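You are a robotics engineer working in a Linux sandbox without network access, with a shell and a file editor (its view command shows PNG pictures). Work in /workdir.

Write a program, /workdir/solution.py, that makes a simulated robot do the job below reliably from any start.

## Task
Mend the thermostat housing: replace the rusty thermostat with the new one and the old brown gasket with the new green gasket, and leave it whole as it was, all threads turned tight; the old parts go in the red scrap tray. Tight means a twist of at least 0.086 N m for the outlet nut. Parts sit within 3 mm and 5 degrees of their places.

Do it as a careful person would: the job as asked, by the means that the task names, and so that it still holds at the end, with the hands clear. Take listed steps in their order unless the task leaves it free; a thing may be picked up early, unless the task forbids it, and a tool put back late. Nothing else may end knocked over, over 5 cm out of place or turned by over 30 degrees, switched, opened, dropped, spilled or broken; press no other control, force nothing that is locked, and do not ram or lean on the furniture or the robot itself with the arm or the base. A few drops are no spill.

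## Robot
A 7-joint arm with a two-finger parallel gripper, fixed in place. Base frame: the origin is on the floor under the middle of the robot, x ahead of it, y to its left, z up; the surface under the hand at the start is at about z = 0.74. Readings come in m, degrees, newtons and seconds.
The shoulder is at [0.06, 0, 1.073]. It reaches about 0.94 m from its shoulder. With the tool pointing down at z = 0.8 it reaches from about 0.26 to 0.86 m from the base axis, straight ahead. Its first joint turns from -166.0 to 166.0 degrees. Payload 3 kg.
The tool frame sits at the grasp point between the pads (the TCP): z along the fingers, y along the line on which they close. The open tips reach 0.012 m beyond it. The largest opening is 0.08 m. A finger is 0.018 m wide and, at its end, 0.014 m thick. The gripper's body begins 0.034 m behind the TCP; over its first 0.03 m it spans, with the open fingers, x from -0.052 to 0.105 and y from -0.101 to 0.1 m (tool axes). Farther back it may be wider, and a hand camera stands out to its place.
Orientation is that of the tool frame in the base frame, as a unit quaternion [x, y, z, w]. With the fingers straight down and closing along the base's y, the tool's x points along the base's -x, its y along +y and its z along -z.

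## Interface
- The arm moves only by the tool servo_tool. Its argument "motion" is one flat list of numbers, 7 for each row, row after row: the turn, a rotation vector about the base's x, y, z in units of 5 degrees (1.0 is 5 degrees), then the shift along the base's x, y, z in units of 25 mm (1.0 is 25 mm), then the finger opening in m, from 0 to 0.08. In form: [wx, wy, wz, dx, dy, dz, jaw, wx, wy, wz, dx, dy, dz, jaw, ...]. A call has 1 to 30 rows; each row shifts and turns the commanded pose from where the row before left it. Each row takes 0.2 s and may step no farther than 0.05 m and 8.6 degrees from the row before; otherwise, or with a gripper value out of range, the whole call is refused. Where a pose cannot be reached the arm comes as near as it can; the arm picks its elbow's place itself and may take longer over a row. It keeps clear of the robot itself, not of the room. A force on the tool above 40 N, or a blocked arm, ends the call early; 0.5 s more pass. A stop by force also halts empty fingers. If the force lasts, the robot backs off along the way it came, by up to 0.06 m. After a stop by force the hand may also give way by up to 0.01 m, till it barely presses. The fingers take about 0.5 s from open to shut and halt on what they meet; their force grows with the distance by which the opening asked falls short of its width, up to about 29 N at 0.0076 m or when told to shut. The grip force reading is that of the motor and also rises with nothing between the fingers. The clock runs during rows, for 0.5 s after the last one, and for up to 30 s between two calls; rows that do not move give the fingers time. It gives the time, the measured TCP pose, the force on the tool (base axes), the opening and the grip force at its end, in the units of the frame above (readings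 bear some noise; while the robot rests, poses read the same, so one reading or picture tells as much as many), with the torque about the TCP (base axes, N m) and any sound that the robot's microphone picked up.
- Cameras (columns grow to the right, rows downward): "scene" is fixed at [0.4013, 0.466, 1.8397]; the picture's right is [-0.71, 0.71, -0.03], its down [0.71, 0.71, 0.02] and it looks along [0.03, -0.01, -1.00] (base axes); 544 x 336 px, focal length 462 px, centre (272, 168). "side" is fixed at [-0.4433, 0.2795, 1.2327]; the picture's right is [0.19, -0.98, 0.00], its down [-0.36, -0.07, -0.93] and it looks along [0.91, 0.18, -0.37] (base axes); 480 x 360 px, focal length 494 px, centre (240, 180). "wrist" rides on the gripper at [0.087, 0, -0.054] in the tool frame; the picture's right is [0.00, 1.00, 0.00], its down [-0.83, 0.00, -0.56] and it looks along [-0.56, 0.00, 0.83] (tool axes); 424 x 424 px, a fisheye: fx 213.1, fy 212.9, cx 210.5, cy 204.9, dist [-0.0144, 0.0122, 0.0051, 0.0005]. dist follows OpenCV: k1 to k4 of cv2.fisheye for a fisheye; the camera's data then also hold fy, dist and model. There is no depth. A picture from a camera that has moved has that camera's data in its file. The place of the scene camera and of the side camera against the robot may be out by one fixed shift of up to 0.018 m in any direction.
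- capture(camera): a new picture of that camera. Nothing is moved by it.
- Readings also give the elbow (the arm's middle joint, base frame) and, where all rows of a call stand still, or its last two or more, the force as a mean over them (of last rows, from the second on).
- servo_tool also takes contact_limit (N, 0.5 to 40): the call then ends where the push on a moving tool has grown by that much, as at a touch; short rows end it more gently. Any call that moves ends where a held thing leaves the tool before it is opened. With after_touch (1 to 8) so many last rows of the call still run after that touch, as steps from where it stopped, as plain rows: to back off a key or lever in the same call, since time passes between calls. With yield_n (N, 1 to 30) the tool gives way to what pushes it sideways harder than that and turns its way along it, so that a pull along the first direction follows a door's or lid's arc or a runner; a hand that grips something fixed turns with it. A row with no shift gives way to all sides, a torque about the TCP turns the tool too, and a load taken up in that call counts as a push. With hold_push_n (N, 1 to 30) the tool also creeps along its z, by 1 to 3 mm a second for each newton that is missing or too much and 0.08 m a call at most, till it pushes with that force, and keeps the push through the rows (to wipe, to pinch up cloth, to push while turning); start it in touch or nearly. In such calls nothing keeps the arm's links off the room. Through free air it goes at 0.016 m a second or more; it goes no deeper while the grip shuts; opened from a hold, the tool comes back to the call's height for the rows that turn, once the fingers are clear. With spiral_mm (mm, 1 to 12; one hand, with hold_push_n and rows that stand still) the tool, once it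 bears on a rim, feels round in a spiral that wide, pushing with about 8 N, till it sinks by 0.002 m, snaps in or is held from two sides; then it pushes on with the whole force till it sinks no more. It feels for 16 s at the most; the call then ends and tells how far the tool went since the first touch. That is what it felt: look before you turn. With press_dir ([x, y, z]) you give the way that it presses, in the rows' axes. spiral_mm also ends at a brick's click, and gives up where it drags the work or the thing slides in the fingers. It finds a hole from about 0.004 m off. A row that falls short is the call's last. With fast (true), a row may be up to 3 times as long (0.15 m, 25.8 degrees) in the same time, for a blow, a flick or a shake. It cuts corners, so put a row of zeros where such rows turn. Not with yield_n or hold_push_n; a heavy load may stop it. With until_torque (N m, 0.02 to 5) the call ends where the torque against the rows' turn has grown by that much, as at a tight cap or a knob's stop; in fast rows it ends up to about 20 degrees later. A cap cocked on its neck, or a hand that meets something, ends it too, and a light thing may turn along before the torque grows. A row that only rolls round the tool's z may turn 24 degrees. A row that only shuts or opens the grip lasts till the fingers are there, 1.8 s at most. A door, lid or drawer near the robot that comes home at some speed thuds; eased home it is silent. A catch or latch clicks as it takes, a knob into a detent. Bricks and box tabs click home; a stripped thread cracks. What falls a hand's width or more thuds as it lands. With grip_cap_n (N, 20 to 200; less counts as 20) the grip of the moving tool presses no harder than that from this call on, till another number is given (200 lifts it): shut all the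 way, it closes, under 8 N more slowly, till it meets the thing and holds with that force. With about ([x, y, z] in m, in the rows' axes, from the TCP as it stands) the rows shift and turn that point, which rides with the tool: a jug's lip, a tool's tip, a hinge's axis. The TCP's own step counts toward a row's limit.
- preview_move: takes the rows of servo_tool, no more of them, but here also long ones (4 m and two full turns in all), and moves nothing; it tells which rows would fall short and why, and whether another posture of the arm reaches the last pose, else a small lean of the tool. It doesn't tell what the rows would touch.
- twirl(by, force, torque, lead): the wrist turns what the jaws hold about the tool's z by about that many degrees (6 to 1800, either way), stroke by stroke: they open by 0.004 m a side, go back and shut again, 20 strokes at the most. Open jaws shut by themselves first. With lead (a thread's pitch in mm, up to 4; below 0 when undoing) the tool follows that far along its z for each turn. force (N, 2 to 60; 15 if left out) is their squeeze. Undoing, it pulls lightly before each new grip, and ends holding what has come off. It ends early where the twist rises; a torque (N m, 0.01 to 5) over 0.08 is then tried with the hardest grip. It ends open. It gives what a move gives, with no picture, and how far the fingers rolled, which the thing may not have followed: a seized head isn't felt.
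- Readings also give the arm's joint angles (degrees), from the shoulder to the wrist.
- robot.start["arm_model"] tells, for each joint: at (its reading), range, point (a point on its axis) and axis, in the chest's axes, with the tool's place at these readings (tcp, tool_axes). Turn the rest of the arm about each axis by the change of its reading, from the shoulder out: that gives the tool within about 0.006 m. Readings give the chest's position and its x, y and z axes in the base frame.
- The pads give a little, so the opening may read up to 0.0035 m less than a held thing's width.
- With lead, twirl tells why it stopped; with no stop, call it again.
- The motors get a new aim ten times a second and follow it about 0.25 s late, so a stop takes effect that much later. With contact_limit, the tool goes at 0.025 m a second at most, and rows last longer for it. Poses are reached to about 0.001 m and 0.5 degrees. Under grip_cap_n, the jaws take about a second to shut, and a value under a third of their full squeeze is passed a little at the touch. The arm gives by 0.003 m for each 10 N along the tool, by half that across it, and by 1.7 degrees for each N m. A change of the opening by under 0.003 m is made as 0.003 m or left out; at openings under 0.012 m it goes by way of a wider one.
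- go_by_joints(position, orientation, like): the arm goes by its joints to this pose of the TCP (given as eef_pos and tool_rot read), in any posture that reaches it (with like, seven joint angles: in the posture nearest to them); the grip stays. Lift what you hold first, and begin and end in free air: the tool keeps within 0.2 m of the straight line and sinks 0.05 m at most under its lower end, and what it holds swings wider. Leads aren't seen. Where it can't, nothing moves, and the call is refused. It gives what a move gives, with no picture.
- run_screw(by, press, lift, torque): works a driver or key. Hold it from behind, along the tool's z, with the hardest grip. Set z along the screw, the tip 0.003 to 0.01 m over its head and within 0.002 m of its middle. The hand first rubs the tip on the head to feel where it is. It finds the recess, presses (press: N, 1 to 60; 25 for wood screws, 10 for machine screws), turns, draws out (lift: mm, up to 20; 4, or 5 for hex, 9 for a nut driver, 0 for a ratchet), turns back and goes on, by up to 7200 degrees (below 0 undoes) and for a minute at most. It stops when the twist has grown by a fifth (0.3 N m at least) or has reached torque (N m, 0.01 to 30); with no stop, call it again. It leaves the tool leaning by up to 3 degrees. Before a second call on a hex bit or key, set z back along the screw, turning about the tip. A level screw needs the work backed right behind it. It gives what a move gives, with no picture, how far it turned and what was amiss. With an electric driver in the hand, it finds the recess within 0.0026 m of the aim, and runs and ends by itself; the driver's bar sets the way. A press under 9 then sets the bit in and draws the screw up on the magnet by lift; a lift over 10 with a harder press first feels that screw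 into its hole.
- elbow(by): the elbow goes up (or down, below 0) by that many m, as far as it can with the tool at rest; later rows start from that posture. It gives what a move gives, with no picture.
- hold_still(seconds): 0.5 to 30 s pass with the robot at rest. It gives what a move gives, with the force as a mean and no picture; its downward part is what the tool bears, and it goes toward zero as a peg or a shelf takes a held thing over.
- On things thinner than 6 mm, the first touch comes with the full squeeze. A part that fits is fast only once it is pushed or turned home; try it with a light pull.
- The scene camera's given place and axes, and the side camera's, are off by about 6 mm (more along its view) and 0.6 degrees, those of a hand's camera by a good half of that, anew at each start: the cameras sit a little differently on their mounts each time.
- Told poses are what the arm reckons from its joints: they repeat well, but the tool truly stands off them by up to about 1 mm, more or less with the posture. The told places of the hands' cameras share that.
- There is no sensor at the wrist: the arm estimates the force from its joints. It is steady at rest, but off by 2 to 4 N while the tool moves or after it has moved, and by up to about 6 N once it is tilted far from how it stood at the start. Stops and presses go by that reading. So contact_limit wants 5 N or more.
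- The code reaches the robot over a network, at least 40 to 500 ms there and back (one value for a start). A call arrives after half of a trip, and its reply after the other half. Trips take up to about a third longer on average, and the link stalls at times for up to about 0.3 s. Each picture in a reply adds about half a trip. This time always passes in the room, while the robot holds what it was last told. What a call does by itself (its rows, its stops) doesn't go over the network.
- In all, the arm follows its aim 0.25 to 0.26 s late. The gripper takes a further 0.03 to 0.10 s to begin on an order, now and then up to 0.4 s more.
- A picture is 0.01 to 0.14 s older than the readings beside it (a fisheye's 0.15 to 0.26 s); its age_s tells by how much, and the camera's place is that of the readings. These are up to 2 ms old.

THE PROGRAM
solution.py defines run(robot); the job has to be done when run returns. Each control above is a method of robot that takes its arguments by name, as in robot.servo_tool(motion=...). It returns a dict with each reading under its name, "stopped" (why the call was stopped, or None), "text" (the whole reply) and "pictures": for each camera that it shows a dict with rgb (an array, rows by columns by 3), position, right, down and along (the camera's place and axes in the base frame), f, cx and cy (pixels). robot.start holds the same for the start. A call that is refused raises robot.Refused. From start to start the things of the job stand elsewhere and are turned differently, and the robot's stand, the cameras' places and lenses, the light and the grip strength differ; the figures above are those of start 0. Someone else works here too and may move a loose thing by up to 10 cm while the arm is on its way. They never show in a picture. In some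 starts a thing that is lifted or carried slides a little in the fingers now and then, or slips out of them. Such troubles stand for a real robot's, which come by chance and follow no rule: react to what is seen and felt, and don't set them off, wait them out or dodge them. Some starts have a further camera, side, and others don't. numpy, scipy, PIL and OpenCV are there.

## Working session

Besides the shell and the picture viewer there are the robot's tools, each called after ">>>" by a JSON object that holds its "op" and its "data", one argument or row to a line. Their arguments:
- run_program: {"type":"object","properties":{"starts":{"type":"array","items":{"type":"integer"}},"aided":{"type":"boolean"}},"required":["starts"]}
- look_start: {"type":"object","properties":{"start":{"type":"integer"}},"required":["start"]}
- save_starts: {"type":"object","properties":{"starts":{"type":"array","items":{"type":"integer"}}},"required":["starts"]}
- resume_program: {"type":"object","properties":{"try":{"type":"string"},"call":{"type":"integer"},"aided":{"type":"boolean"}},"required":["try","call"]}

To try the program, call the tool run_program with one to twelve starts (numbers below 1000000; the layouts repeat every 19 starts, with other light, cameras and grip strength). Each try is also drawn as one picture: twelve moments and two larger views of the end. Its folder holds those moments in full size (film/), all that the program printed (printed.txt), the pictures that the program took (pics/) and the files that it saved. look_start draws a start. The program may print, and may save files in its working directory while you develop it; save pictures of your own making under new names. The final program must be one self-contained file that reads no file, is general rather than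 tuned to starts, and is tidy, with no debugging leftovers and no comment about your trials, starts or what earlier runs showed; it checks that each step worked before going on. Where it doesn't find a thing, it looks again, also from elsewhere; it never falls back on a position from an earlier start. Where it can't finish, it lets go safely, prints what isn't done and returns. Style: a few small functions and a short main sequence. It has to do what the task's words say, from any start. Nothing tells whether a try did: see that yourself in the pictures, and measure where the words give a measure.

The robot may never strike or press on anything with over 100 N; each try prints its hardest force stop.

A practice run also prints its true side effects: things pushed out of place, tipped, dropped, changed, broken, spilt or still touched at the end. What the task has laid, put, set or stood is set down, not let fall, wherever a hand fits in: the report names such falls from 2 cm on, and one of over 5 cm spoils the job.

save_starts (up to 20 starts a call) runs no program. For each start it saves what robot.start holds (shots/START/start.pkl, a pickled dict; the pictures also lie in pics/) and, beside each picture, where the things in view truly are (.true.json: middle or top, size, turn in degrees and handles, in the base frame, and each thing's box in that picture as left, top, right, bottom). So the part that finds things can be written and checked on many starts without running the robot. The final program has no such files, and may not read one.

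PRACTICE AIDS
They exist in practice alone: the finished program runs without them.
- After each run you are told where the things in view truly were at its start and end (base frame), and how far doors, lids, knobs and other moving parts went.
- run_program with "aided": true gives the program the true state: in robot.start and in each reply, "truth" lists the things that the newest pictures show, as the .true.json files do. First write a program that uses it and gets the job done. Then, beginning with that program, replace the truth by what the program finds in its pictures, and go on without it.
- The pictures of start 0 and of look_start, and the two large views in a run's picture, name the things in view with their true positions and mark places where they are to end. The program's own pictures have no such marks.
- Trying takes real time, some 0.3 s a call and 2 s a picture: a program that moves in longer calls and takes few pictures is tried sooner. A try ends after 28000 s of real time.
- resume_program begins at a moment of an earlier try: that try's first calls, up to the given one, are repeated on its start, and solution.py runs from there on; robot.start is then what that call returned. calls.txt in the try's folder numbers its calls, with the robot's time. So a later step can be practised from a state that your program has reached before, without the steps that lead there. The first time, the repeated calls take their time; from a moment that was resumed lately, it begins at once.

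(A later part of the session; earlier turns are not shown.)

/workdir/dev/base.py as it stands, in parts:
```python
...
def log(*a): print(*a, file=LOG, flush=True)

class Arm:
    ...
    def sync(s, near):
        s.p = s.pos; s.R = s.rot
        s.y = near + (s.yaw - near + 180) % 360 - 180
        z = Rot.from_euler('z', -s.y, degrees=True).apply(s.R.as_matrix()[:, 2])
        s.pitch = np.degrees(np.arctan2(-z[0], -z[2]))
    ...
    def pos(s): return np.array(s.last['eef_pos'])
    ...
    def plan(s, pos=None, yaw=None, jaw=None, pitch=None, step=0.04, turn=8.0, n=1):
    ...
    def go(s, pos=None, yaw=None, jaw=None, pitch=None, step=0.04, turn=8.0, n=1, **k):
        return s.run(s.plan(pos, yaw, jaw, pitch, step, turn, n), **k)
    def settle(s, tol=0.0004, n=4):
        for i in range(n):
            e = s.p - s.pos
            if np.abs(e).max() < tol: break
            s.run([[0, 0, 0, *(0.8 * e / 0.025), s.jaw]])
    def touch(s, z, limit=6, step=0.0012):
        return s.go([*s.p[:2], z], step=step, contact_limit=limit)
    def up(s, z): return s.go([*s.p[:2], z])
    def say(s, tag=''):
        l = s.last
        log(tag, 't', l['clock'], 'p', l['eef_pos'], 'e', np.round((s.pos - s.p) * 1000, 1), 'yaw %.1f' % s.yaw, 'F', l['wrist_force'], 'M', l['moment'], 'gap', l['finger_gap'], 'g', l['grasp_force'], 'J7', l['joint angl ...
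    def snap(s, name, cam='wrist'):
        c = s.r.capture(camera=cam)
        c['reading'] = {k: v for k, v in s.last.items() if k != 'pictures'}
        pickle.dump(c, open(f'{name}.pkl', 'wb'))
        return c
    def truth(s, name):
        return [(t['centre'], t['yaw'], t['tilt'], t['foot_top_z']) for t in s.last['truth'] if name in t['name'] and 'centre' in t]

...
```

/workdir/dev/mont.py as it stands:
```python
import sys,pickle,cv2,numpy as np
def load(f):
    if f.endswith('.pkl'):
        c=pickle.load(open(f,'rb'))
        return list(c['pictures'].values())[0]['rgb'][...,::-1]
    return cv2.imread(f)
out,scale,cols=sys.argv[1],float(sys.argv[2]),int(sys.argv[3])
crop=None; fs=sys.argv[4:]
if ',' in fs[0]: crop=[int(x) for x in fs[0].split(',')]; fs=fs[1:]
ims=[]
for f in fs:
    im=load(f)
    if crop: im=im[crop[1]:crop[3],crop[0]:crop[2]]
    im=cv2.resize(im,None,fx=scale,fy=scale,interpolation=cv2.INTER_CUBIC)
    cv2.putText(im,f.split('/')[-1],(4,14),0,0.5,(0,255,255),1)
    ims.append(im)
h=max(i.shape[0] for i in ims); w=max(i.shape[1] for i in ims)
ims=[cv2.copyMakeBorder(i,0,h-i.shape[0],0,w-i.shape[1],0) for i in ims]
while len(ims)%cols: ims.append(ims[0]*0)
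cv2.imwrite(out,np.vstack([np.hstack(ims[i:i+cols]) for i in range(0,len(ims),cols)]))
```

```bash
cd /workdir; R=runs/006_start0; python3 dev/mont.py tmp/a.png 1.3 3 $R/out_c.pkl $R/out_d.pkl $R/out_e.pkl $R/outlet_held.pkl $R/outlet_put.pkl $R/open_b.pkl; R=runs/006_start8; grep -v "^\[{" $R/log.txt | cut -c1-220 | grep -v "^turn\|^pull\|^\[("; python3 - <<'EOF'
import pickle
for s in (0,8):
  for n in 'out_c out_d out_e outlet_held outlet_put open_b'.split():
    c=pickle.load(open(f'runs/006_start{s}/{n}.pkl','rb'))
    print(s,n,[(t['name'][:9],t['centre'],t['yaw'],t['tilt']) for t in c['truth'] if t['name'] in('water outlet','old brown gasket')])
EOF
```

```text
down t 30.0 p [0.5798, 0.0512, 0.8414] e [-0.2 -0.8 -0.1] yaw -120.2 F [-1.0, -1.1, -1.1] M [0.05, -0.15, -0.11] gap 0.0244 g 0.0 J7 116.5  
put nutA t 152.1 p [0.4394, 0.1398, 0.7586] e [0. 0. 0.] yaw -0.1 F [0.3, 0.9, -0.7] M [-0.1, -0.07, -0.02] gap 0.0124 g 27.8 J7 19.9 stopped in row 6: the force on the tool changed by as much as was asked; the commanded
down t 165.4 p [0.58, -0.0519, 0.8414] e [ 0.   0.1 -0.1] yaw 60.0 F [0.0, 0.2, -1.0] M [0.26, -0.29, 0.0] gap 0.0244 g 0.1 J7 -74.9  
put nutB t 298.4 p [0.45, -0.0901, 0.7541] e [0. 0. 0.] yaw 5.0 F [-0.8, -1.1, 1.3] M [0.14, 0.02, 0.1] gap 0.0 g 19.7 J7 -104.7 stopped in row 10: the force on the tool changed by as much as was asked; the commanded pos
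outlet grip t 314.1 p [0.5802, 0.0001, 0.8747] e [ 0.2  0.1 -0.3] yaw -0.0 F [-0.8, 0.5, 0.2] M [0.02, -0.17, 0.0] gap 0.034 g 27.2 J7 -8.7  
outlet lift t 316.3 p [0.5802, 0.0003, 0.9044] e [0. 0. 0.] yaw 0.1 F [-0.9, 0.5, -1.6] M [-0.05, -0.19, -0.22] gap 0.0 g 17.9 J7 -6.1 stopped in row 6: the held thing left the tool; the commanded pose is now the measure
 t 317.6 p [0.58, 0.0001, 0.9608] e [-0.2 -0.2  0.8] yaw 0.1 F [-0.4, -1.2, -1.3] M [0.16, -0.08, -0.12] gap 0.0 g 21.9 J7 -2.0  
put outlet t 325.1 p [0.3593, 0.1698, 0.7968] e [-0.7 -0.2  0.8] yaw 0.1 F [0.3, 0.5, 0.4] M [-0.14, -0.14, -0.12] gap 0.0 g 22.1 J7 24.5  
og down t 339.7 p [0.5775, -0.0008, 0.8728] e [0. 0. 0.] yaw 89.6 F [1.3, -0.6, -1.2] M [0.0, -0.16, -0.01] gap 0.034 g 27.9 J7 -93.8 stopped in row 3: the force on the tool changed by as much as was asked; the commanded
og grip t 340.8 p [0.5782, -0.0005, 0.8729] e [0.7 0.3 0.1] yaw 89.6 F [3.7, -0.2, -0.5] M [0.0, -0.26, -0.2] gap 0.034 g 27.9 J7 -93.6  
og lift t 342.7 p [0.5761, -0.0005, 0.8751] e [0. 0. 0.] yaw 89.4 F [6.8, -0.1, -3.1] M [0.09, -0.51, -0.13] gap 0.034 g 27.6 J7 -93.4 stopped in row 5: the force on the tool changed by as much as was asked; the commande
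put og t 350.2 p [0.5282, 0.3014, 0.8163] e [0. 0. 0.] yaw 89.0 F [-0.8, -1.7, 1.3] M [0.29, -0.21, -0.12] gap 0.034 g 27.3 J7 -57.3 stopped in row 3: the force on the tool changed by as much as was asked; the commanded 
ot down t 361.2 p [0.5807, -0.0003, 0.8589] e [0. 0. 0.] yaw 90.3 F [-1.5, -0.7, 0.6] M [-0.07, -0.24, -0.18] gap 0.034 g 17.3 J7 -95.3 stopped in row 2: the force on the tool changed by as much as was asked; the command
ot grip t 362.3 p [0.5807, -0.0003, 0.8589] e [0. 0. 0.] yaw 90.3 F [-2.3, -2.9, -0.1] M [0.04, -0.2, -0.14] gap 0.034 g 28.1 J7 -95.3  
ot lift t 364.4 p [0.5807, 0.0005, 0.8795] e [ 0.7  0.5 -0.5] yaw 90.3 F [-0.3, -1.2, -3.1] M [0.12, -0.13, 0.01] gap 0.034 g 27.6 J7 -94.3  
[]
put ot t 372.7 p [0.5439, 0.2217, 0.8186] e [0. 0. 0.] yaw 90.7 F [0.4, -0.3, 3.0] M [-0.11, 0.21, -0.21] gap 0.034 g 27.8 J7 -68.3 stopped in row 4: the force on the tool passed its limit at 42 N (the readings are from 
0 out_c [('water out', [0.481, 0.481, 0.85], -45.0, 0), ('old brown', [0.473, 0.473, 0.819], -45.0, 0)]
0 out_d [('water out', [0.481, 0.481, 0.88], -45.0, 0), ('old brown', [0.473, 0.473, 0.849], -45.0, 0)]
0 out_e [('water out', [0.481, 0.481, 0.936], -45.0, 0), ('old brown', [0.474, 0.474, 0.905], -45.0, 0)]
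0 outlet_held [('water out', [0.205, 0.445, 0.808], -45.0, 0), ('old brown', [0.283, 0.458, 0.758], -174.0, 11)]
0 outlet_put [('water out', [0.203, 0.444, 0.78], -46.0, 6), ('old brown', [0.282, 0.458, 0.76], -176.0, 10)]
0 open_b [('water out', [0.203, 0.444, 0.78], -46.0, 6), ('old brown', [0.282, 0.458, 0.76], -176.0, 10)]
8 out_c [('water out', [0.58, 0.0, 0.85], -90.0, 0), ('old brown', [0.569, 0.0, 0.819], -90.0, 0)]
8 out_d [('water out', [0.58, 0.0, 0.85], -90.0, 0), ('old brown', [0.57, 0.0, 0.819], -90.0, 0)]
8 out_e [('water out', [0.58, 0.0, 0.85], -90.0, 0), ('old brown', [0.57, 0.0, 0.819], -90.0, 0)]
8 outlet_held [('water out', [0.58, 0.0, 0.85], -90.0, 0), ('old brown', [0.57, 0.0, 0.819], -90.0, 0)]
8 outlet_put [('water out', [0.58, 0.0, 0.85], -90.0, 0), ('old brown', [0.57, 0.0, 0.819], -90.0, 0)]
8 open_b [('water out', [0.58, 0.0, 0.85], -90.0, 0), ('old brown', [0.57, 0.0, 0.819], -90.0, 0)]
```

View /workdir/tmp/a.png

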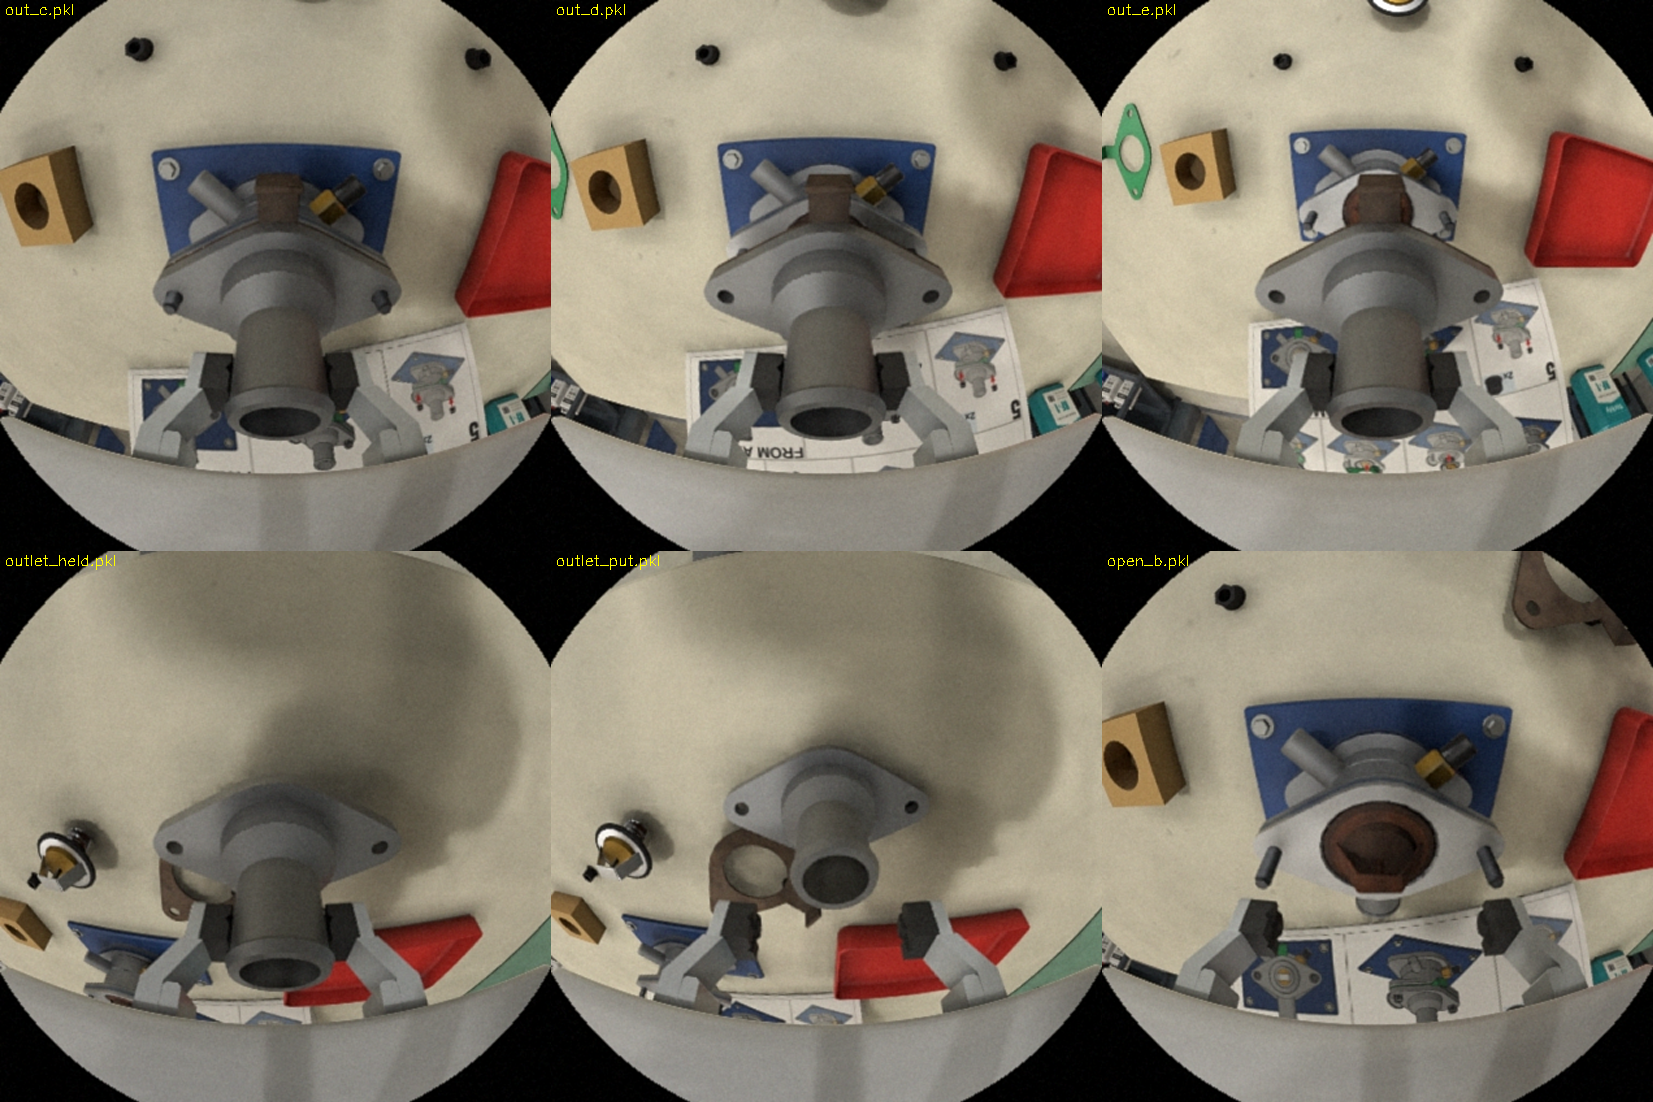

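```bash
cd /workdir; awk '$2>300 && $2<322' runs/006_start0/calls.txt; grep -v "^\[{" runs/006_start8/log.txt | cut -c1-200 | grep -B9 "put nutB"; awk '$2>280 && $2<318' runs/006_start8/calls.txt; python3 - <<'EOF'
import pickle
for n in 'nut90_b nut90_c nutB_held nutB_put'.split():
    c=pickle.load(open(f'runs/006_start8/{n}.pkl','rb'))
    print(n,c['reading']['text'].replace('\n','; ')[:200],c['reading']['stopped'],[(t['centre'],t['yaw'],t['tilt']) for t in c['truth'] if 'nut' in t['name']])
EOF
```

```text
139 301.9 s servo_tool
140 303.3 s servo_tool
141 304.1 s servo_tool
142 304.2 s capture
143 305.7 s servo_tool
144 307.2 s servo_tool
145 307.3 s capture
146 308.2 s servo_tool
147 309.1 s servo_tool
148 309.2 s capture
149 310.8 s servo_tool
150 311.0 s capture
151 312.9 s servo_tool
152 313.0 s capture
153 314.1 s servo_tool
154 314.3 s capture
155 316.4 s servo_tool
156 317.8 s servo_tool
157 317.9 s capture
158 318.9 s servo_tool
159 320.1 s servo_tool
160 321.2 s servo_tool
turn 34 t 275.0 p [0.5802, -0.0524, 0.8484] e [ 0.2 -0.4 -0.4] yaw 119.5 F [8.6, -3.3, -0.1] M [0.18, -0.07, -0.03] gap 0.0124 g 28.5 J7 -114.3  
pull t 275.9 p [0.5802, -0.0524, 0.8484] e [ 0.2 -0.4 -4.4] yaw 119.6 F [12.5, -5.3, -11.5] M [0.18, -0.15, -0.06] gap 0.0124 g 28.5 J7 -114.4  
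[([0.439, 0.14, 0.746], 30.0, 0, [0.74, 0.752]), ([0.58, -0.052, 0.836], -151.0, 0, [0.83, 0.842])]
turn 35 t 279.9 p [0.58, -0.0521, 0.8489] e [ 0.  -0.1 -0.1] yaw 119.8 F [8.6, -3.9, 0.2] M [-0.07, -0.2, -0.08] gap 0.0124 g 28.2 J7 -114.5  
pull t 280.8 p [0.5802, -0.052, 0.849] e [ 0.2  0.  -4. ] yaw 119.7 F [11.5, -6.2, -11.5] M [-0.14, -0.21, -0.1] gap 0.0124 g 28.0 J7 -114.3  
[([0.439, 0.14, 0.746], 30.0, 0, [0.74, 0.752]), ([0.58, -0.052, 0.836], -90.0, 0, [0.83, 0.842])]
turn 36 t 284.9 p [0.5799, -0.0518, 0.8492] e [-0.1  0.2 -0. ] yaw 119.7 F [6.4, -1.2, 0.7] M [-0.3, -0.15, 0.02] gap 0.0124 g 27.8 J7 -114.1  
pull t 285.8 p [0.577, -0.0499, 0.8525] e [-3.   2.1 -0.7] yaw 120.1 F [-0.6, 0.0, -0.7] M [0.07, -0.1, -0.14] gap 0.0124 g 28.6 J7 -114.4  
[([0.439, 0.14, 0.746], 30.0, 0, [0.74, 0.752]), ([0.577, -0.05, 0.84], -30.0, 1, [0.834, 0.846])]
put nutB t 298.4 p [0.45, -0.0901, 0.7541] e [0. 0. 0.] yaw 5.0 F [-0.8, -1.1, 1.3] M [0.14, 0.02, 0.1] gap 0.0 g 19.7 J7 -104.7 stopped in row 10: the force on the tool changed by as much as was aske
120 280.8 s servo_tool
121 281.6 s servo_tool
122 284.9 s servo_tool
123 285.8 s servo_tool
124 286.6 s servo_tool
125 286.9 s capture
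126 288.5 s servo_tool
127 288.7 s capture
128 289.8 s servo_tool
129 292.6 s servo_tool
130 294.5 s servo_tool
131 294.6 s capture
132 295.5 s servo_tool
133 298.4 s servo_tool
134 299.8 s servo_tool
135 300.9 s servo_tool
136 301.0 s capture
137 303.7 s servo_tool
138 306.1 s servo_tool
139 306.3 s capture
140 307.9 s servo_tool
141 308.8 s servo_tool
142 309.7 s servo_tool
143 310.6 s servo_tool
144 311.5 s servo_tool
145 312.3 s servo_tool
146 312.5 s capture
147 314.1 s servo_tool
148 314.2 s capture
149 316.3 s servo_tool
150 316.4 s capture
151 317.6 s servo_tool
152 317.7 s capture
nut90_b clock: 286.6; eef_pos: [0.5772, -0.0504, 0.8694]; tool_rot: [0.859, -0.495, -0.112, -0.065]; wrist_force: [-1.3, -0.1, -0.9]; moment: [-0.04, -0.36, -0.04]; finger_gap: 0.0124; grasp_force: 28.4; join None [([0.439, 0.14, 0.746], 30.0, 0), ([0.577, -0.05, 0.857], -30.0, 1)]
nut90_c clock: 288.5; eef_pos: [0.5775, -0.0504, 0.8694]; tool_rot: [0.703, -0.699, -0.094, -0.092]; wrist_force: [-0.6, 0.4, 1.0]; moment: [-0.05, -0.21, -0.04]; finger_gap: 0.0124; grasp_force: 27.7; joint  None [([0.439, 0.14, 0.746], 30.0, 0), ([0.577, -0.05, 0.857], -60.0, 1)]
nutB_held clock: 294.5; eef_pos: [0.4499, -0.09, 0.7876]; tool_rot: [-0.043, 0.99, 0.008, 0.131]; wrist_force: [0.5, -0.2, 0.1]; moment: [0.13, -0.05, -0.03]; finger_gap: 0.0; grasp_force: 19.6; joint angles: [ None [([0.439, 0.14, 0.746], 30.0, 0), ([0.325, -0.18, 0.746], 31.0, 180)]
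nutB_put clock: 300.9; eef_pos: [0.4494, -0.0902, 0.7981]; tool_rot: [-0.043, 0.991, 0.007, 0.13]; wrist_force: [-0.8, -0.6, -1.7]; moment: [-0.03, -0.19, -0.07]; finger_gap: 0.03; grasp_force: 0.0; joint angl None [([0.439, 0.14, 0.746], 30.0, 0), ([0.325, -0.18, 0.746], 31.0, 180)]
```

```bash
cd /workdir; cat > dev/e6.py <<'EOF'
def run(robot):
    a = Arm(robot); a.jaw = 0.0
    a.sync(45)
    p0 = a.p.copy()
    a.snap('s0')
    def st(tag):
        a.say(tag); log('   ', a.truth('brown'), a.truth('water'))
    for dz in (0.002, 0.004, 0.008, 0.012):
        a.go(p0 + [0, 0, dz], step=0.002); st(dz)
    a.snap('s1', 'side'); a.snap('s2')
    for i in range(4):
        a.last = robot.hold_still(seconds=5); st('wait')
    for d in ([0.001, 0.001, 0], [-0.002, -0.002, 0], [0.001, 0.001, 0]):
        a.go(a.p + d); st('jig')
    a.go(p0 + [0, 0, 0.03], step=0.004); st('30')
    a.snap('s3', 'side'); a.snap('s4')
    for i in range(2):
        a.last = robot.hold_still(seconds=10); st('wait')
    a.go(p0 + [0, 0, 0.06], step=0.004); st('60')
    a.snap('s5', 'side'); a.snap('s6')
EOF
cat dev/base.py dev/e6.py > solution.py
```

```text
(no output)
```

>>> {"op": "resume_program", "data": {
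  "try": "006_start0",
  "call": 149,
  "aided": true
}}

```text
start 0: the program ran to its end; ended at 366 s after 22 calls; force stops 0; side effects: stat outlet is still touched; picture: runs/007_start0/film.png
truly, at the start (base frame, m): new thermostat middle [0.335, 0.357, 0.765], turned 130.0 degrees; new green gasket middle [0.65, 0.204, 0.749], turned 30.0 degrees; water outlet middle [0.481, 0.481, 0.85], turned -45.0 degrees; outlet nut middle [0.444, 0.518, 0.829], turned -45.0 degrees; outlet nut middle [0.518, 0.444, 0.829], turned -45.0 degrees; rusty thermostat middle [0.481, 0.481, 0.805], turned -45.0 degrees; old brown gasket middle [0.473, 0.473, 0.819], turned -45.0 degrees; red scrap tray inside top [0.276, 0.686, 0.744], turned -45.0 degrees; thermostat rest middle [0.587, 0.318, 0.756], turned -45.0 degrees
truly, at the end (base frame, m): new thermostat middle [0.335, 0.357, 0.765], turned 130.0 degrees; new green gasket middle [0.65, 0.204, 0.749], turned 30.0 degrees; water outlet middle [0.481, 0.481, 0.911], turned -45.0 degrees; outlet nut middle [0.282, 0.48, 0.746], turned 75.0 degrees; outlet nut middle [0.449, 0.325, 0.746], turned -105.0 degrees; rusty thermostat middle [0.481, 0.481, 0.805], turned -45.0 degrees; old brown gasket middle [0.473, 0.474, 0.819], turned -45.0 degrees; red scrap tray inside top [0.276, 0.686, 0.744], turned -45.0 degrees; thermostat rest middle [0.587, 0.318, 0.756], turned -45.0 degrees; leaflet middle [0.634, 0.681, 0.873], turned -33.0 degrees; red scrap tray middle [0.276, 0.686, 0.755], turned -45.0 degrees
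```

```bash
cd /workdir; R=$(ls -d runs/* | tail -1); echo $R; cat $R/log.txt | cut -c1-200
```

```text
runs/007_start0
0.002 t 311.9 p [0.4805, 0.4804, 0.8754] e [-0.2 -0.1 -1.2] yaw 45.0 F [0.5, -0.9, -0.8] M [0.02, 0.01, -0.04] gap 0.0338 g 29.3 J7 -15.3  
    [([0.473, 0.473, 0.82], -45.0, 0, [0.811, 0.829])] [([0.481, 0.481, 0.851], -45.0, 0, [0.814, 0.888])]
0.004 t 312.7 p [0.4806, 0.4807, 0.8788] e [-0.1  0.2  0.2] yaw 45.0 F [0.2, -0.6, -1.9] M [0.17, -0.1, 0.07] gap 0.0338 g 28.9 J7 -15.1  
    [([0.474, 0.473, 0.823], -45.0, 0, [0.814, 0.832])] [([0.481, 0.481, 0.854], -45.0, 0, [0.817, 0.891])]
0.008 t 313.8 p [0.4809, 0.4802, 0.8826] e [ 0.2 -0.3  0. ] yaw 45.0 F [-0.3, -1.2, -2.5] M [0.16, 0.07, -0.14] gap 0.0338 g 28.7 J7 -14.9  
    [([0.474, 0.473, 0.827], -45.0, 0, [0.818, 0.836])] [([0.481, 0.481, 0.858], -45.0, 0, [0.821, 0.895])]
0.012 t 314.9 p [0.4809, 0.4802, 0.8868] e [ 0.2 -0.3  0.2] yaw 45.0 F [-1.4, -1.7, -2.0] M [0.23, -0.18, -0.16] gap 0.0338 g 28.9 J7 -14.7  
    [([0.474, 0.473, 0.831], -45.0, 0, [0.822, 0.84])] [([0.481, 0.481, 0.862], -45.0, 0, [0.825, 0.899])]
wait t 320.9 p [0.481, 0.4803, 0.8867] e [ 0.3 -0.2  0.1] yaw 45.0 F [-1.7, -1.5, -1.8] M [0.23, -0.17, -0.15] gap 0.0338 g 28.7 J7 -14.8  
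    [([0.473, 0.473, 0.825], -45.0, 8, [0.805, 0.844])] [([0.481, 0.481, 0.862], -45.0, 0, [0.825, 0.899])]
wait t 326.5 p [0.481, 0.4802, 0.8868] e [ 0.3 -0.3  0.2] yaw 45.0 F [-1.4, -1.7, -1.6] M [0.21, -0.19, -0.15] gap 0.0341 g 28.9 J7 -14.7  
    [([0.473, 0.474, 0.819], -45.0, 0, [0.81, 0.828])] [([0.481, 0.481, 0.862], -45.0, 0, [0.825, 0.899])]
wait t 332.2 p [0.481, 0.4802, 0.8868] e [ 0.3 -0.3  0.2] yaw 45.0 F [-1.4, -1.7, -1.7] M [0.23, -0.18, -0.16] gap 0.0341 g 29.0 J7 -14.7  
    [([0.473, 0.474, 0.819], -45.0, 0, [0.81, 0.828])] [([0.481, 0.481, 0.862], -45.0, 0, [0.825, 0.899])]
wait t 337.8 p [0.481, 0.4802, 0.8868] e [ 0.3 -0.3  0.2] yaw 45.0 F [-1.5, -1.6, -1.7] M [0.21, -0.19, -0.15] gap 0.0341 g 29.3 J7 -14.7  
    [([0.473, 0.474, 0.819], -45.0, 0, [0.81, 0.828])] [([0.481, 0.481, 0.862], -45.0, 0, [0.825, 0.899])]
jig t 338.6 p [0.4815, 0.481, 0.8865] e [-0.2 -0.5 -0.1] yaw 45.0 F [-1.6, -4.1, -2.4] M [0.32, 0.03, -0.07] gap 0.0341 g 29.1 J7 -14.6  
    [([0.473, 0.474, 0.819], -45.0, 0, [0.81, 0.828])] [([0.482, 0.481, 0.862], -45.0, 0, [0.825, 0.899])]
jig t 339.5 p [0.4802, 0.4798, 0.8874] e [0.5 0.3 0.8] yaw 45.0 F [-1.3, -0.8, -3.2] M [0.17, -0.1, 0.03] gap 0.0341 g 28.8 J7 -14.7  
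    [([0.473, 0.474, 0.819], -45.0, 0, [0.81, 0.828])] [([0.481, 0.48, 0.863], -45.0, 0, [0.826, 0.9])]
jig t 340.3 p [0.4809, 0.4802, 0.8865] e [ 0.2 -0.3 -0.1] yaw 45.0 F [-1.8, -1.5, -3.6] M [0.37, -0.1, 0.11] gap 0.0341 g 28.6 J7 -14.7  
    [([0.473, 0.474, 0.819], -45.0, 0, [0.81, 0.828])] [([0.481, 0.48, 0.862], -45.0, 0, [0.825, 0.899])]
30 t 342.0 p [0.4803, 0.4805, 0.9049] e [-0.4  0.   0.3] yaw 45.0 F [-0.2, -0.5, 0.6] M [0.0, -0.1, -0.07] gap 0.0341 g 29.3 J7 -13.7  
    [([0.473, 0.474, 0.819], -45.0, 0, [0.81, 0.828])] [([0.481, 0.481, 0.88], -45.0, 0, [0.843, 0.917])]
wait t 353.0 p [0.4804, 0.4804, 0.9047] e [-0.3 -0.1  0.1] yaw 45.0 F [-0.2, -0.6, 0.6] M [0.03, -0.11, -0.07] gap 0.0341 g 29.1 J7 -13.7  
    [([0.473, 0.474, 0.819], -45.0, 0, [0.81, 0.828])] [([0.481, 0.481, 0.88], -45.0, 0, [0.843, 0.917])]
wait t 363.7 p [0.4804, 0.4804, 0.9047] e [-0.3 -0.1  0.1] yaw 45.0 F [-0.3, -0.6, 0.6] M [0.0, -0.12, -0.08] gap 0.0341 g 29.2 J7 -13.7  
    [([0.473, 0.474, 0.819], -45.0, 0, [0.81, 0.828])] [([0.481, 0.481, 0.88], -45.0, 0, [0.843, 0.917])]
60 t 365.9 p [0.4806, 0.4808, 0.9355] e [-0.1  0.3  0.9] yaw 45.0 F [2.0, -0.6, -1.0] M [0.09, 0.23, -0.21] gap 0.0341 g 29.8 J7 -12.1  
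    [([0.473, 0.474, 0.819], -45.0, 0, [0.81, 0.828])] [([0.481, 0.481, 0.911], -45.0, 0, [0.874, 0.948])]
```

```bash
cd /workdir; cat > dev/e7.py <<'EOF'
def put(a, xy, z, jaw, name, yaw=None):
    a.go([*xy, a.p[2]], yaw)
    a.go([*xy, z + 0.03]); a.snap(name + '_held')
    a.go([*xy, z + 0.007]); a.touch(z - 0.006); a.say('put ' + name)
    a.go(jaw=jaw); a.up(z + 0.04); a.snap(name + '_put'); a.up(0.9)

def run(robot):
    a = Arm(robot); a.jaw = 0.0
    a.sync(45)
    ang = 45; u = np.array([1, 1]) / 2 ** .5; v = np.array([-1, 1]) / 2 ** .5; H = 0.68 * u
    a.snap('s0')
    a.go([*H, 0.885], step=0.003); a.snap('cling0')
    for i in range(6):
        a.last = robot.hold_still(seconds=2); log(a.truth('brown'))
    a.snap('cling1')
    a.go([*H, 0.92], step=0.005)
    O = H - 0.22 * u + 0.10 * v
    put(a, O, 0.802, 0.055, 'outlet'); log(a.truth('water'))
    a.go([*H, 0.90], ang, jaw=0.08); a.snap('open_a')
    a.go([*H, 0.86]); a.snap('open_b')
    a.go([*H, 0.86], ang + 90); a.snap('open_c')
    T = H - 0.0555 * u
    a.go([*T, 0.86], jaw=0.016); a.snap('og_a')
    a.go([*T, 0.84]); a.settle(); a.touch(0.8275, step=0.003); a.say('og down'); a.snap('og_b')
    a.go(jaw=0); a.say('og grip'); a.snap('og_c')
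    a.go([*T, 0.86], step=0.004, contact_limit=25); a.say('og lift'); a.snap('og_d'); log(a.truth('brown'))
    put(a, H + 0.32 * v - 0.05 * u, 0.7615, 0.016, 'og'); log(a.truth('brown'))
    a.go([*H, 0.90], ang + 90, jaw=0.03)
    a.go([*H, 0.85]); a.settle(); a.touch(0.832, step=0.003)
    a.go(jaw=0); a.say('ot grip')
    a.go([*H, 0.89], step=0.004, contact_limit=25); a.say('ot lift')
    put(a, H + 0.22 * v - 0.03 * u, 0.796, 0.03, 'ot'); log(a.truth('rusty'))
    # new thermostat
    P = np.array([0.335, 0.357])
    a.go([*P, 0.90], 130, jaw=0.03); a.go([*P, 0.83]); a.snap('nt_a')
    a.go([*P, 0.81]); a.settle(); a.touch(0.792, step=0.003); a.snap('nt_b')
    a.go(jaw=0); a.say('nt grip'); a.snap('nt_c')
    a.go([*P, 0.82], step=0.01); a.snap('nt_d'); a.up(0.895)
    a.go([*H, 0.895], 135); a.snap('nt_e')
    a.go([*H, 0.865]); a.settle(); a.say(); a.snap('nt_f'); log(a.truth('new th'))
    a.go([*H, 0.84], step=0.003, contact_limit=8); a.say(); a.settle(); a.snap('nt_g')
    a.touch(0.826); a.say('nt seat'); log(a.truth('new th')); a.snap('nt_h')
    a.go(jaw=0.03); a.up(0.86); a.snap('nt_i'); log(a.truth('new th')); a.up(0.9)
    # new gasket
    g = np.radians(30); n = np.array([np.sin(g), -np.cos(g)])
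    T = np.array([0.650, 0.204]) + 0.045 * n
    a.go([*T, 0.9], 30, jaw=0.016); a.go([*T, 0.79]); a.snap('ng_a')
    a.go([*T, 0.77]); a.settle(); a.touch(0.7575, step=0.003); a.snap('ng_b')
    a.go(jaw=0); a.say('ng grip'); a.snap('ng_c'); log(a.truth('green'))
    a.go([*T, 0.79], step=0.01); a.snap('ng_d'); log(a.truth('green')); a.up(0.87)
    T = H - 0.0555 * u
    a.go([*T, 0.87], -45); a.say(); a.snap('ng_e')
    a.go([*T, 0.856]); a.settle(); a.say(); a.snap('ng_f'); log(a.truth('green'))
    a.touch(0.822); a.say('ng seat'); log(a.truth('green')); a.snap('ng_g')
    a.go(jaw=0.016); a.up(0.86); a.snap('ng_h'); log(a.truth('green')); a.up(0.92)
    # outlet
    a.go([*O, 0.92], 45, jaw=0.055); a.go([*O, 0.84]); a.snap('o_a'); log(a.truth('water'))
    a.go([*O, 0.82]); a.settle(); a.touch(0.802, step=0.004)
    a.go(jaw=0); a.say('o grip'); a.snap('o_b')
    a.up(0.915); a.go([*H, 0.915]); a.go([*H, 0.901]); a.settle(); a.say(); a.snap('o_c'); log(a.truth('water'))
    a.touch(0.869); a.say('o seat'); log(a.truth('water'), a.truth('green')); a.snap('o_d')
    a.go(jaw=0.055); a.up(0.93); a.snap('o_e'); log(a.truth('water'), a.truth('green'))
    # nut
    P = H - 0.13 * u - 0.09 * v
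    a.go([*P, 0.93], 45, jaw=0.03, pitch=-15); a.go([*P, 0.79]); a.snap('n_a'); log(a.truth('nut'))
    a.go([*P, 0.77]); a.settle(); a.touch(0.7582, step=0.003); a.snap('n_b')
    a.go(jaw=0); a.say('n grip'); a.snap('n_c')
    a.up(0.79); a.snap('n_d'); a.up(0.87)
    N = H - 0.052 * v
    a.go([*N - 0.03 * v, 0.87], 165); a.go([*N, 0.87]); a.snap('n_e')
    a.go([*N, 0.857]); a.settle(); a.say(); a.snap('n_f'); log(a.truth('nut'))
EOF
cat dev/base.py dev/e7.py > solution.py
```

```text
(no output)
```

>>> {"op": "resume_program", "data": {
  "try": "006_start0",
  "call": 149,
  "aided": true
}}

```text
start 0: the program ran to its end; ended at 495 s after 164 calls; force stops 0; side effects: stat nut is still touched; picture: runs/008_start0/film.png
truly, at the start (base frame, m): new thermostat middle [0.335, 0.357, 0.765], turned 130.0 degrees; new green gasket middle [0.65, 0.204, 0.749], turned 30.0 degrees; water outlet middle [0.481, 0.481, 0.85], turned -45.0 degrees; outlet nut middle [0.444, 0.518, 0.829], turned -45.0 degrees; outlet nut middle [0.518, 0.444, 0.829], turned -45.0 degrees; rusty thermostat middle [0.481, 0.481, 0.805], turned -45.0 degrees; old brown gasket middle [0.473, 0.473, 0.819], turned -45.0 degrees; red scrap tray inside top [0.276, 0.686, 0.744], turned -45.0 degrees; thermostat rest middle [0.587, 0.318, 0.756], turned -45.0 degrees
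truly, at the end (base frame, m): new thermostat middle [0.481, 0.48, 0.805], turned 135.0 degrees; new green gasket middle [0.474, 0.473, 0.819], turned -45.0 degrees; water outlet middle [0.481, 0.481, 0.85], turned -45.0 degrees; outlet nut middle [0.282, 0.48, 0.746], turned 75.0 degrees; outlet nut middle [0.521, 0.443, 0.845], turned 15.0 degrees; rusty thermostat middle [0.303, 0.616, 0.769], turned -45.0 degrees; old brown gasket middle [0.25, 0.704, 0.753], turned -45.0 degrees; red scrap tray inside top [0.276, 0.686, 0.744], turned -45.0 degrees; thermostat rest middle [0.587, 0.318, 0.756], turned -45.0 degrees; leaflet middle [0.634, 0.681, 0.873], turned -33.0 degrees; red scrap tray middle [0.276, 0.686, 0.755], turned -45.0 degrees
```

```bash
cd /workdir; R=$(ls -d runs/* | tail -1); echo $R; cat $R/log.txt | cut -c1-190
```

```text
runs/008_start0
[([0.473, 0.474, 0.829], -45.0, 0, [0.82, 0.839])]
[([0.473, 0.474, 0.823], -45.0, 8, [0.803, 0.842])]
[([0.473, 0.474, 0.823], -45.0, 9, [0.803, 0.842])]
[([0.473, 0.474, 0.823], -45.0, 9, [0.803, 0.842])]
[([0.473, 0.474, 0.823], -45.0, 9, [0.803, 0.842])]
[([0.473, 0.474, 0.823], -45.0, 9, [0.803, 0.842])]
put outlet t 337.9 p [0.2548, 0.3968, 0.801] e [0. 0. 0.] yaw 45.0 F [-1.5, -3.6, 1.1] M [0.4, -0.04, 0.16] gap 0.0341 g 29.6 J7 -5.6 stopped in row 10: the force on the tool changed by as m
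[([0.255, 0.397, 0.777], -45.0, 0, [0.74, 0.814])]
og down t 353.0 p [0.4416, 0.4413, 0.8275] e [ 0.  -0.3  0. ] yaw 135.2 F [-1.0, -1.1, 0.2] M [0.28, -0.06, 0.14] gap 0.0163 g 0.0 J7 -100.0  
og grip t 354.2 p [0.4418, 0.4412, 0.8278] e [ 0.2 -0.4  0.3] yaw 135.2 F [-0.8, -1.3, 0.5] M [0.26, -0.05, 0.11] gap 0.0024 g 28.8 J7 -99.9  
og lift t 356.9 p [0.4417, 0.4413, 0.8602] e [ 0.1 -0.3  0.2] yaw 135.2 F [0.0, -1.0, -1.0] M [0.0, 0.08, 0.07] gap 0.0024 g 29.1 J7 -98.0  
[([0.473, 0.474, 0.851], -45.0, 0, [0.842, 0.86])]
put og t 364.0 p [0.2193, 0.6724, 0.7621] e [0. 0. 0.] yaw 135.2 F [-0.2, -2.2, 0.2] M [0.26, 0.04, 0.24] gap 0.0024 g 29.4 J7 -69.1 stopped in row 9: the force on the tool changed by as muc
[([0.25, 0.704, 0.753], -45.0, 0, [0.744, 0.762])]
ot grip t 374.5 p [0.4804, 0.4805, 0.8317] e [-0.4 -0.3 -0.3] yaw 134.9 F [-1.2, -0.4, 0.4] M [0.0, -0.09, 0.16] gap 0.0115 g 28.9 J7 -98.7  
ot lift t 378.1 p [0.4799, 0.4805, 0.8903] e [-0.9 -0.3  0.3] yaw 134.9 F [-0.3, -1.2, -1.6] M [0.15, -0.06, 0.07] gap 0.0115 g 28.7 J7 -96.3  
put ot t 384.6 p [0.3039, 0.6154, 0.7961] e [0. 0. 0.] yaw 135.0 F [-1.1, 0.3, 1.1] M [-0.01, -0.05, 0.08] gap 0.0115 g 29.0 J7 -78.2 stopped in row 10: the force on the tool changed by as m
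[([0.303, 0.616, 0.769], -45.0, 0, [0.744, 0.795])]
nt grip t 398.4 p [0.3347, 0.3578, 0.7921] e [-0.3  0.8  0.1] yaw 129.9 F [-0.1, -0.4, 0.2] M [-0.05, -0.2, 0.34] gap 0.0115 g 28.8 J7 -95.0  
 t 407.1 p [0.4816, 0.4812, 0.8648] e [ 0.8  0.4 -0.2] yaw 134.7 F [-1.8, -2.1, -0.8] M [0.33, -0.21, 0.15] gap 0.0115 g 29.3 J7 -99.0  
[([0.483, 0.48, 0.838], 135.0, 0, [0.812, 0.863])]
 t 409.7 p [0.4811, 0.4814, 0.8402] e [0.3 0.6 0.2] yaw 134.7 F [-1.2, -0.8, -0.8] M [0.31, -0.11, 0.14] gap 0.0115 g 29.2 J7 -99.6  
nt seat t 413.1 p [0.4805, 0.4815, 0.8326] e [0. 0. 0.] yaw 134.7 F [-0.4, -1.1, 0.5] M [0.16, 0.0, 0.22] gap 0.0115 g 29.3 J7 -99.8 stopped in row 8: the force on the tool changed by as muc
[([0.481, 0.48, 0.805], 135.0, 0, [0.78, 0.831])]
[([0.481, 0.48, 0.805], 135.0, 0, [0.78, 0.831])]
ng grip t 428.5 p [0.6731, 0.1652, 0.7577] e [0.6 0.2 0.2] yaw 30.3 F [0.4, -0.7, 0.3] M [-0.09, 0.08, 0.13] gap 0.0024 g 29.2 J7 -43.2  
[([0.65, 0.204, 0.749], 30.0, 0, [0.74, 0.758])]
[([0.65, 0.204, 0.781], 30.0, 0, [0.772, 0.791])]
 t 434.2 p [0.4422, 0.4419, 0.8697] e [ 0.6  0.3 -0.3] yaw -44.5 F [0.2, -1.1, -0.4] M [0.09, 0.02, 0.09] gap 0.0024 g 29.4 J7 63.5  
 t 438.6 p [0.4414, 0.4413, 0.8569] e [-0.2 -0.3  0.9] yaw -44.8 F [-2.0, -2.1, -0.4] M [0.28, -0.14, 0.08] gap 0.0024 g 29.0 J7 62.6  
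[([0.474, 0.472, 0.848], -45.0, 0, [0.839, 0.858])]
ng seat t 445.0 p [0.4417, 0.4414, 0.8273] e [0. 0. 0.] yaw -44.9 F [0.0, -2.2, 0.9] M [0.3, 0.02, 0.14] gap 0.0024 g 29.3 J7 61.2 stopped in row 28: the force on the tool changed by as much
[([0.474, 0.473, 0.819], -45.0, 0, [0.81, 0.828])]
[([0.474, 0.473, 0.819], -45.0, 0, [0.81, 0.828])]
[([0.255, 0.397, 0.777], -45.0, 0, [0.74, 0.814])]
o grip t 460.5 p [0.2538, 0.3962, 0.8021] e [-0.8  0.2  0.1] yaw 45.2 F [-0.9, -0.8, -0.5] M [0.02, 0.02, 0.18] gap 0.0341 g 29.3 J7 -17.4  
 t 466.7 p [0.481, 0.4809, 0.9009] e [ 0.2  0.1 -0.1] yaw 45.0 F [-2.4, -1.9, -1.1] M [0.12, -0.29, 0.14] gap 0.0341 g 28.9 J7 -20.6  
[([0.482, 0.482, 0.875], -45.0, 0, [0.838, 0.912])]
o seat t 472.6 p [0.4806, 0.4808, 0.8755] e [0. 0. 0.] yaw 45.0 F [-0.5, -1.0, 0.4] M [0.15, 0.07, 0.24] gap 0.0341 g 28.9 J7 -21.5 stopped in row 25: the force on the tool changed by as muc
[([0.481, 0.481, 0.85], -45.0, 0, [0.813, 0.887])] [([0.474, 0.473, 0.819], -45.0, 0, [0.81, 0.828])]
[([0.481, 0.481, 0.85], -45.0, 0, [0.813, 0.887])] [([0.474, 0.473, 0.819], -45.0, 0, [0.81, 0.828])]
[([0.282, 0.48, 0.746], 75.0, 0, [0.74, 0.752]), ([0.449, 0.325, 0.746], -105.0, 0, [0.74, 0.752])]
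n grip t 481.7 p [0.4525, 0.3257, 0.7578] e [-0.   0.4 -0.4] yaw 45.1 F [-0.2, -1.7, 0.5] M [0.16, -0.21, 0.03] gap 0.0125 g 29.2 J7 -71.8  
 t 494.5 p [0.5184, 0.444, 0.8573] e [ 0.8 -0.1  0.3] yaw 164.8 F [-0.7, -1.9, -2.0] M [0.16, 0.01, 0.06] gap 0.0125 g 29.1 J7 -143.9  
[([0.282, 0.48, 0.746], 75.0, 0, [0.74, 0.752]), ([0.521, 0.443, 0.845], 15.0, 0, [0.839, 0.851])]
```

```bash
cd /workdir; cat > dev/e8.py <<'EOF'
def run(robot):
    a = Arm(robot); a.jaw = 0.0
    a.sync(165)
    u = np.array([1, 1]) / 2 ** .5; v = np.array([-1, 1]) / 2 ** .5; H = 0.68 * u
    N = H - 0.052 * v
    a.snap('s0')
    nut = lambda: [t for t in a.truth('nut') if t[0][2] > 0.8]
    off = np.array([0.0031, -0.0009])
    a.go([*N - off, 0.857]); a.settle(); a.say(); log(nut())
    a.touch(0.844); a.say('touch'); log(nut()); a.snap('s1')
    z = a.pos[2]
    # turn about the stud's axis
    rows = []
    for y in np.linspace(165, 105, 9)[1:]:
        o = Rot.from_euler('z', y - 165, degrees=True).apply([*off, 0])[:2]
        rows += a.plan([*N - o, z - 0.002], y)
    a.run(rows); a.say('first'); log(nut()); a.snap('s2')
    a.up(a.p[2] + 0.005); a.say('pull'); log(nut())
    a.up(a.p[2] - 0.003)
    z = 0.8490
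    for i in range(34):
        rows = a.plan(jaw=0.024) + a.plan([*N, z], yaw=165, turn=20) + a.plan() + a.plan(jaw=0.0)
        z -= 0.00125 / 6
        rows += a.plan([*N, z], yaw=105, turn=20)
        a.run(rows, fast=True)
        if i % 4 == 0 or i > 30: a.say(f'turn {i}'); log(nut())
    a.go(jaw=0.024); a.go([*N, 0.8415], yaw=165); a.say('open')
EOF
cat dev/base.py dev/e8.py > solution.py; tail -3 runs/008_start0/calls.txt
```

```text
311 493.6 s servo_tool
312 494.5 s servo_tool
313 494.6 s capture
```

>>> {"op": "resume_program", "data": {
  "try": "008_start0",
  "call": 312,
  "aided": true
}}

```text
start 0: the program ran to its end; ended at 609 s after 44 calls; force stops 0; side effects: stat outlet is still touched; picture: runs/009_start0/film.png
truly, at the start (base frame, m): new thermostat middle [0.335, 0.357, 0.765], turned 130.0 degrees; new green gasket middle [0.65, 0.204, 0.749], turned 30.0 degrees; water outlet middle [0.481, 0.481, 0.85], turned -45.0 degrees; outlet nut middle [0.444, 0.518, 0.829], turned -45.0 degrees; outlet nut middle [0.518, 0.444, 0.829], turned -45.0 degrees; rusty thermostat middle [0.481, 0.481, 0.805], turned -45.0 degrees; old brown gasket middle [0.473, 0.473, 0.819], turned -45.0 degrees; red scrap tray inside top [0.276, 0.686, 0.744], turned -45.0 degrees; thermostat rest middle [0.587, 0.318, 0.756], turned -45.0 degrees
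truly, at the end (base frame, m): new thermostat middle [0.481, 0.48, 0.805], turned 135.0 degrees; new green gasket middle [0.474, 0.473, 0.819], turned -45.0 degrees; water outlet middle [0.481, 0.482, 0.85], turned -45.0 degrees; outlet nut middle [0.282, 0.48, 0.746], turned 75.0 degrees; outlet nut middle [0.518, 0.444, 0.829], turned 76.0 degrees; rusty thermostat middle [0.303, 0.616, 0.769], turned -45.0 degrees; old brown gasket middle [0.25, 0.704, 0.753], turned -45.0 degrees; red scrap tray inside top [0.276, 0.686, 0.744], turned -45.0 degrees; thermostat rest middle [0.587, 0.318, 0.756], turned -45.0 degrees; leaflet middle [0.634, 0.681, 0.873], turned -33.0 degrees; red scrap tray middle [0.276, 0.686, 0.755], turned -45.0 degrees
```

```bash
cd /workdir; R=$(ls -d runs/* | tail -1); echo $R; cat $R/log.txt | cut -c1-190; tail -1 $R/calls.txt
```

```text
runs/009_start0
 t 495.6 p [0.5142, 0.4453, 0.8569] e [-0.3  0.3 -0.1] yaw 164.8 F [-0.5, -0.5, 0.3] M [0.15, -0.09, 0.04] gap 0.0125 g 29.3 J7 -143.7  
[([0.517, 0.444, 0.845], 15.0, 0, [0.838, 0.851])]
touch t 497.7 p [0.5144, 0.4452, 0.8492] e [0. 0. 0.] yaw 164.8 F [-1.7, 1.4, -0.7] M [-0.09, -0.17, 0.3] gap 0.0125 g 29.1 J7 -144.0 stopped in row 7: the force on the tool changed by as mu
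[([0.518, 0.444, 0.836], 15.0, 0, [0.83, 0.842])]
first t 500.1 p [0.5166, 0.4474, 0.8487] e [-0.2  0.2  1.5] yaw 105.2 F [3.2, -0.1, 1.8] M [0.1, -0.03, 0.17] gap 0.0125 g 28.6 J7 -98.1  
[([0.518, 0.444, 0.836], -45.0, 0, [0.83, 0.842])]
pull t 501.2 p [0.5166, 0.4474, 0.8487] e [-0.2  0.2 -3.5] yaw 105.2 F [4.4, 2.3, -6.8] M [0.2, -0.09, 0.15] gap 0.0125 g 29.3 J7 -98.1  
[([0.518, 0.444, 0.836], -45.0, 0, [0.83, 0.842])]
turn 0 t 505.3 p [0.5176, 0.4442, 0.8479] e [-0.   0.1 -0.9] yaw 105.3 F [0.6, 0.3, 0.1] M [-0.07, -0.21, -0.02] gap 0.0125 g 29.0 J7 -98.4  
[([0.518, 0.444, 0.836], -105.0, 0, [0.83, 0.842])]
turn 4 t 516.5 p [0.5175, 0.4443, 0.8476] e [-0.1  0.2 -0.4] yaw 105.0 F [0.7, 1.3, -0.4] M [0.21, -0.03, 0.08] gap 0.0125 g 28.7 J7 -98.3  
[([0.518, 0.444, 0.835], 14.0, 0, [0.829, 0.841])]
turn 8 t 529.0 p [0.5173, 0.4457, 0.8459] e [-0.3  1.6 -1.2] yaw 105.3 F [-0.8, 2.9, 0.0] M [0.26, 0.06, 0.07] gap 0.0125 g 29.0 J7 -98.0  
[([0.518, 0.444, 0.834], 135.0, 0, [0.828, 0.84])]
turn 12 t 541.8 p [0.5175, 0.4446, 0.8449] e [-0.1  0.5 -1.4] yaw 104.8 F [0.0, 0.7, 0.6] M [0.12, -0.03, 0.0] gap 0.0125 g 28.7 J7 -97.4  
[([0.518, 0.444, 0.834], -106.0, 0, [0.828, 0.84])]
turn 16 t 554.2 p [0.5176, 0.4446, 0.8436] e [-0.   0.5 -1.9] yaw 105.0 F [-2.0, 1.3, 0.2] M [0.14, -0.34, 0.03] gap 0.0125 g 28.9 J7 -97.5  
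[([0.518, 0.444, 0.833], 14.0, 0, [0.827, 0.839])]
turn 20 t 566.0 p [0.5177, 0.4445, 0.843] e [ 0.1  0.4 -1.6] yaw 105.0 F [-1.6, 1.6, 0.5] M [0.21, -0.07, 0.03] gap 0.0125 g 29.1 J7 -96.9  
[([0.518, 0.444, 0.832], 135.0, 0, [0.826, 0.838])]
turn 24 t 577.8 p [0.5175, 0.4448, 0.8421] e [-0.1  0.7 -1.7] yaw 105.1 F [1.1, 5.2, 0.4] M [0.01, -0.11, -0.05] gap 0.0125 g 28.9 J7 -97.1  
[([0.518, 0.444, 0.831], -105.0, 0, [0.825, 0.837])]
turn 28 t 589.7 p [0.5173, 0.4452, 0.8415] e [-0.3  1.1 -1.5] yaw 105.4 F [0.0, 2.5, 0.3] M [0.16, -0.28, 0.07] gap 0.0125 g 28.9 J7 -97.4  
[([0.518, 0.444, 0.83], 16.0, 0, [0.824, 0.836])]
turn 31 t 599.0 p [0.5176, 0.444, 0.8411] e [-0.  -0.1 -1.2] yaw 105.6 F [0.0, -1.4, 4.9] M [0.02, 0.12, 0.02] gap 0.0125 g 29.0 J7 -97.5  
[([0.518, 0.444, 0.83], -164.0, 0, [0.824, 0.836])]
turn 32 t 602.3 p [0.5177, 0.4445, 0.8387] e [ 0.1  0.4 -3.4] yaw 105.0 F [0.6, 0.9, -1.3] M [0.35, -0.15, 0.18] gap 0.0146 g 29.0 J7 -97.3  
[([0.518, 0.444, 0.829], 130.0, 0, [0.823, 0.835])]
turn 33 t 605.6 p [0.5178, 0.4442, 0.84] e [ 0.2  0.1 -1.9] yaw 105.3 F [0.1, -1.8, 2.2] M [0.22, -0.03, -0.02] gap 0.0125 g 28.7 J7 -97.1  
[([0.518, 0.444, 0.829], 76.0, 0, [0.823, 0.835])]
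open t 608.9 p [0.5177, 0.4435, 0.8385] e [ 0.1 -0.6 -3. ] yaw 165.3 F [0.9, -1.1, 3.0] M [0.15, 0.07, 0.11] gap 0.0245 g 0.0 J7 -143.3  
356 608.9 s servo_tool
```

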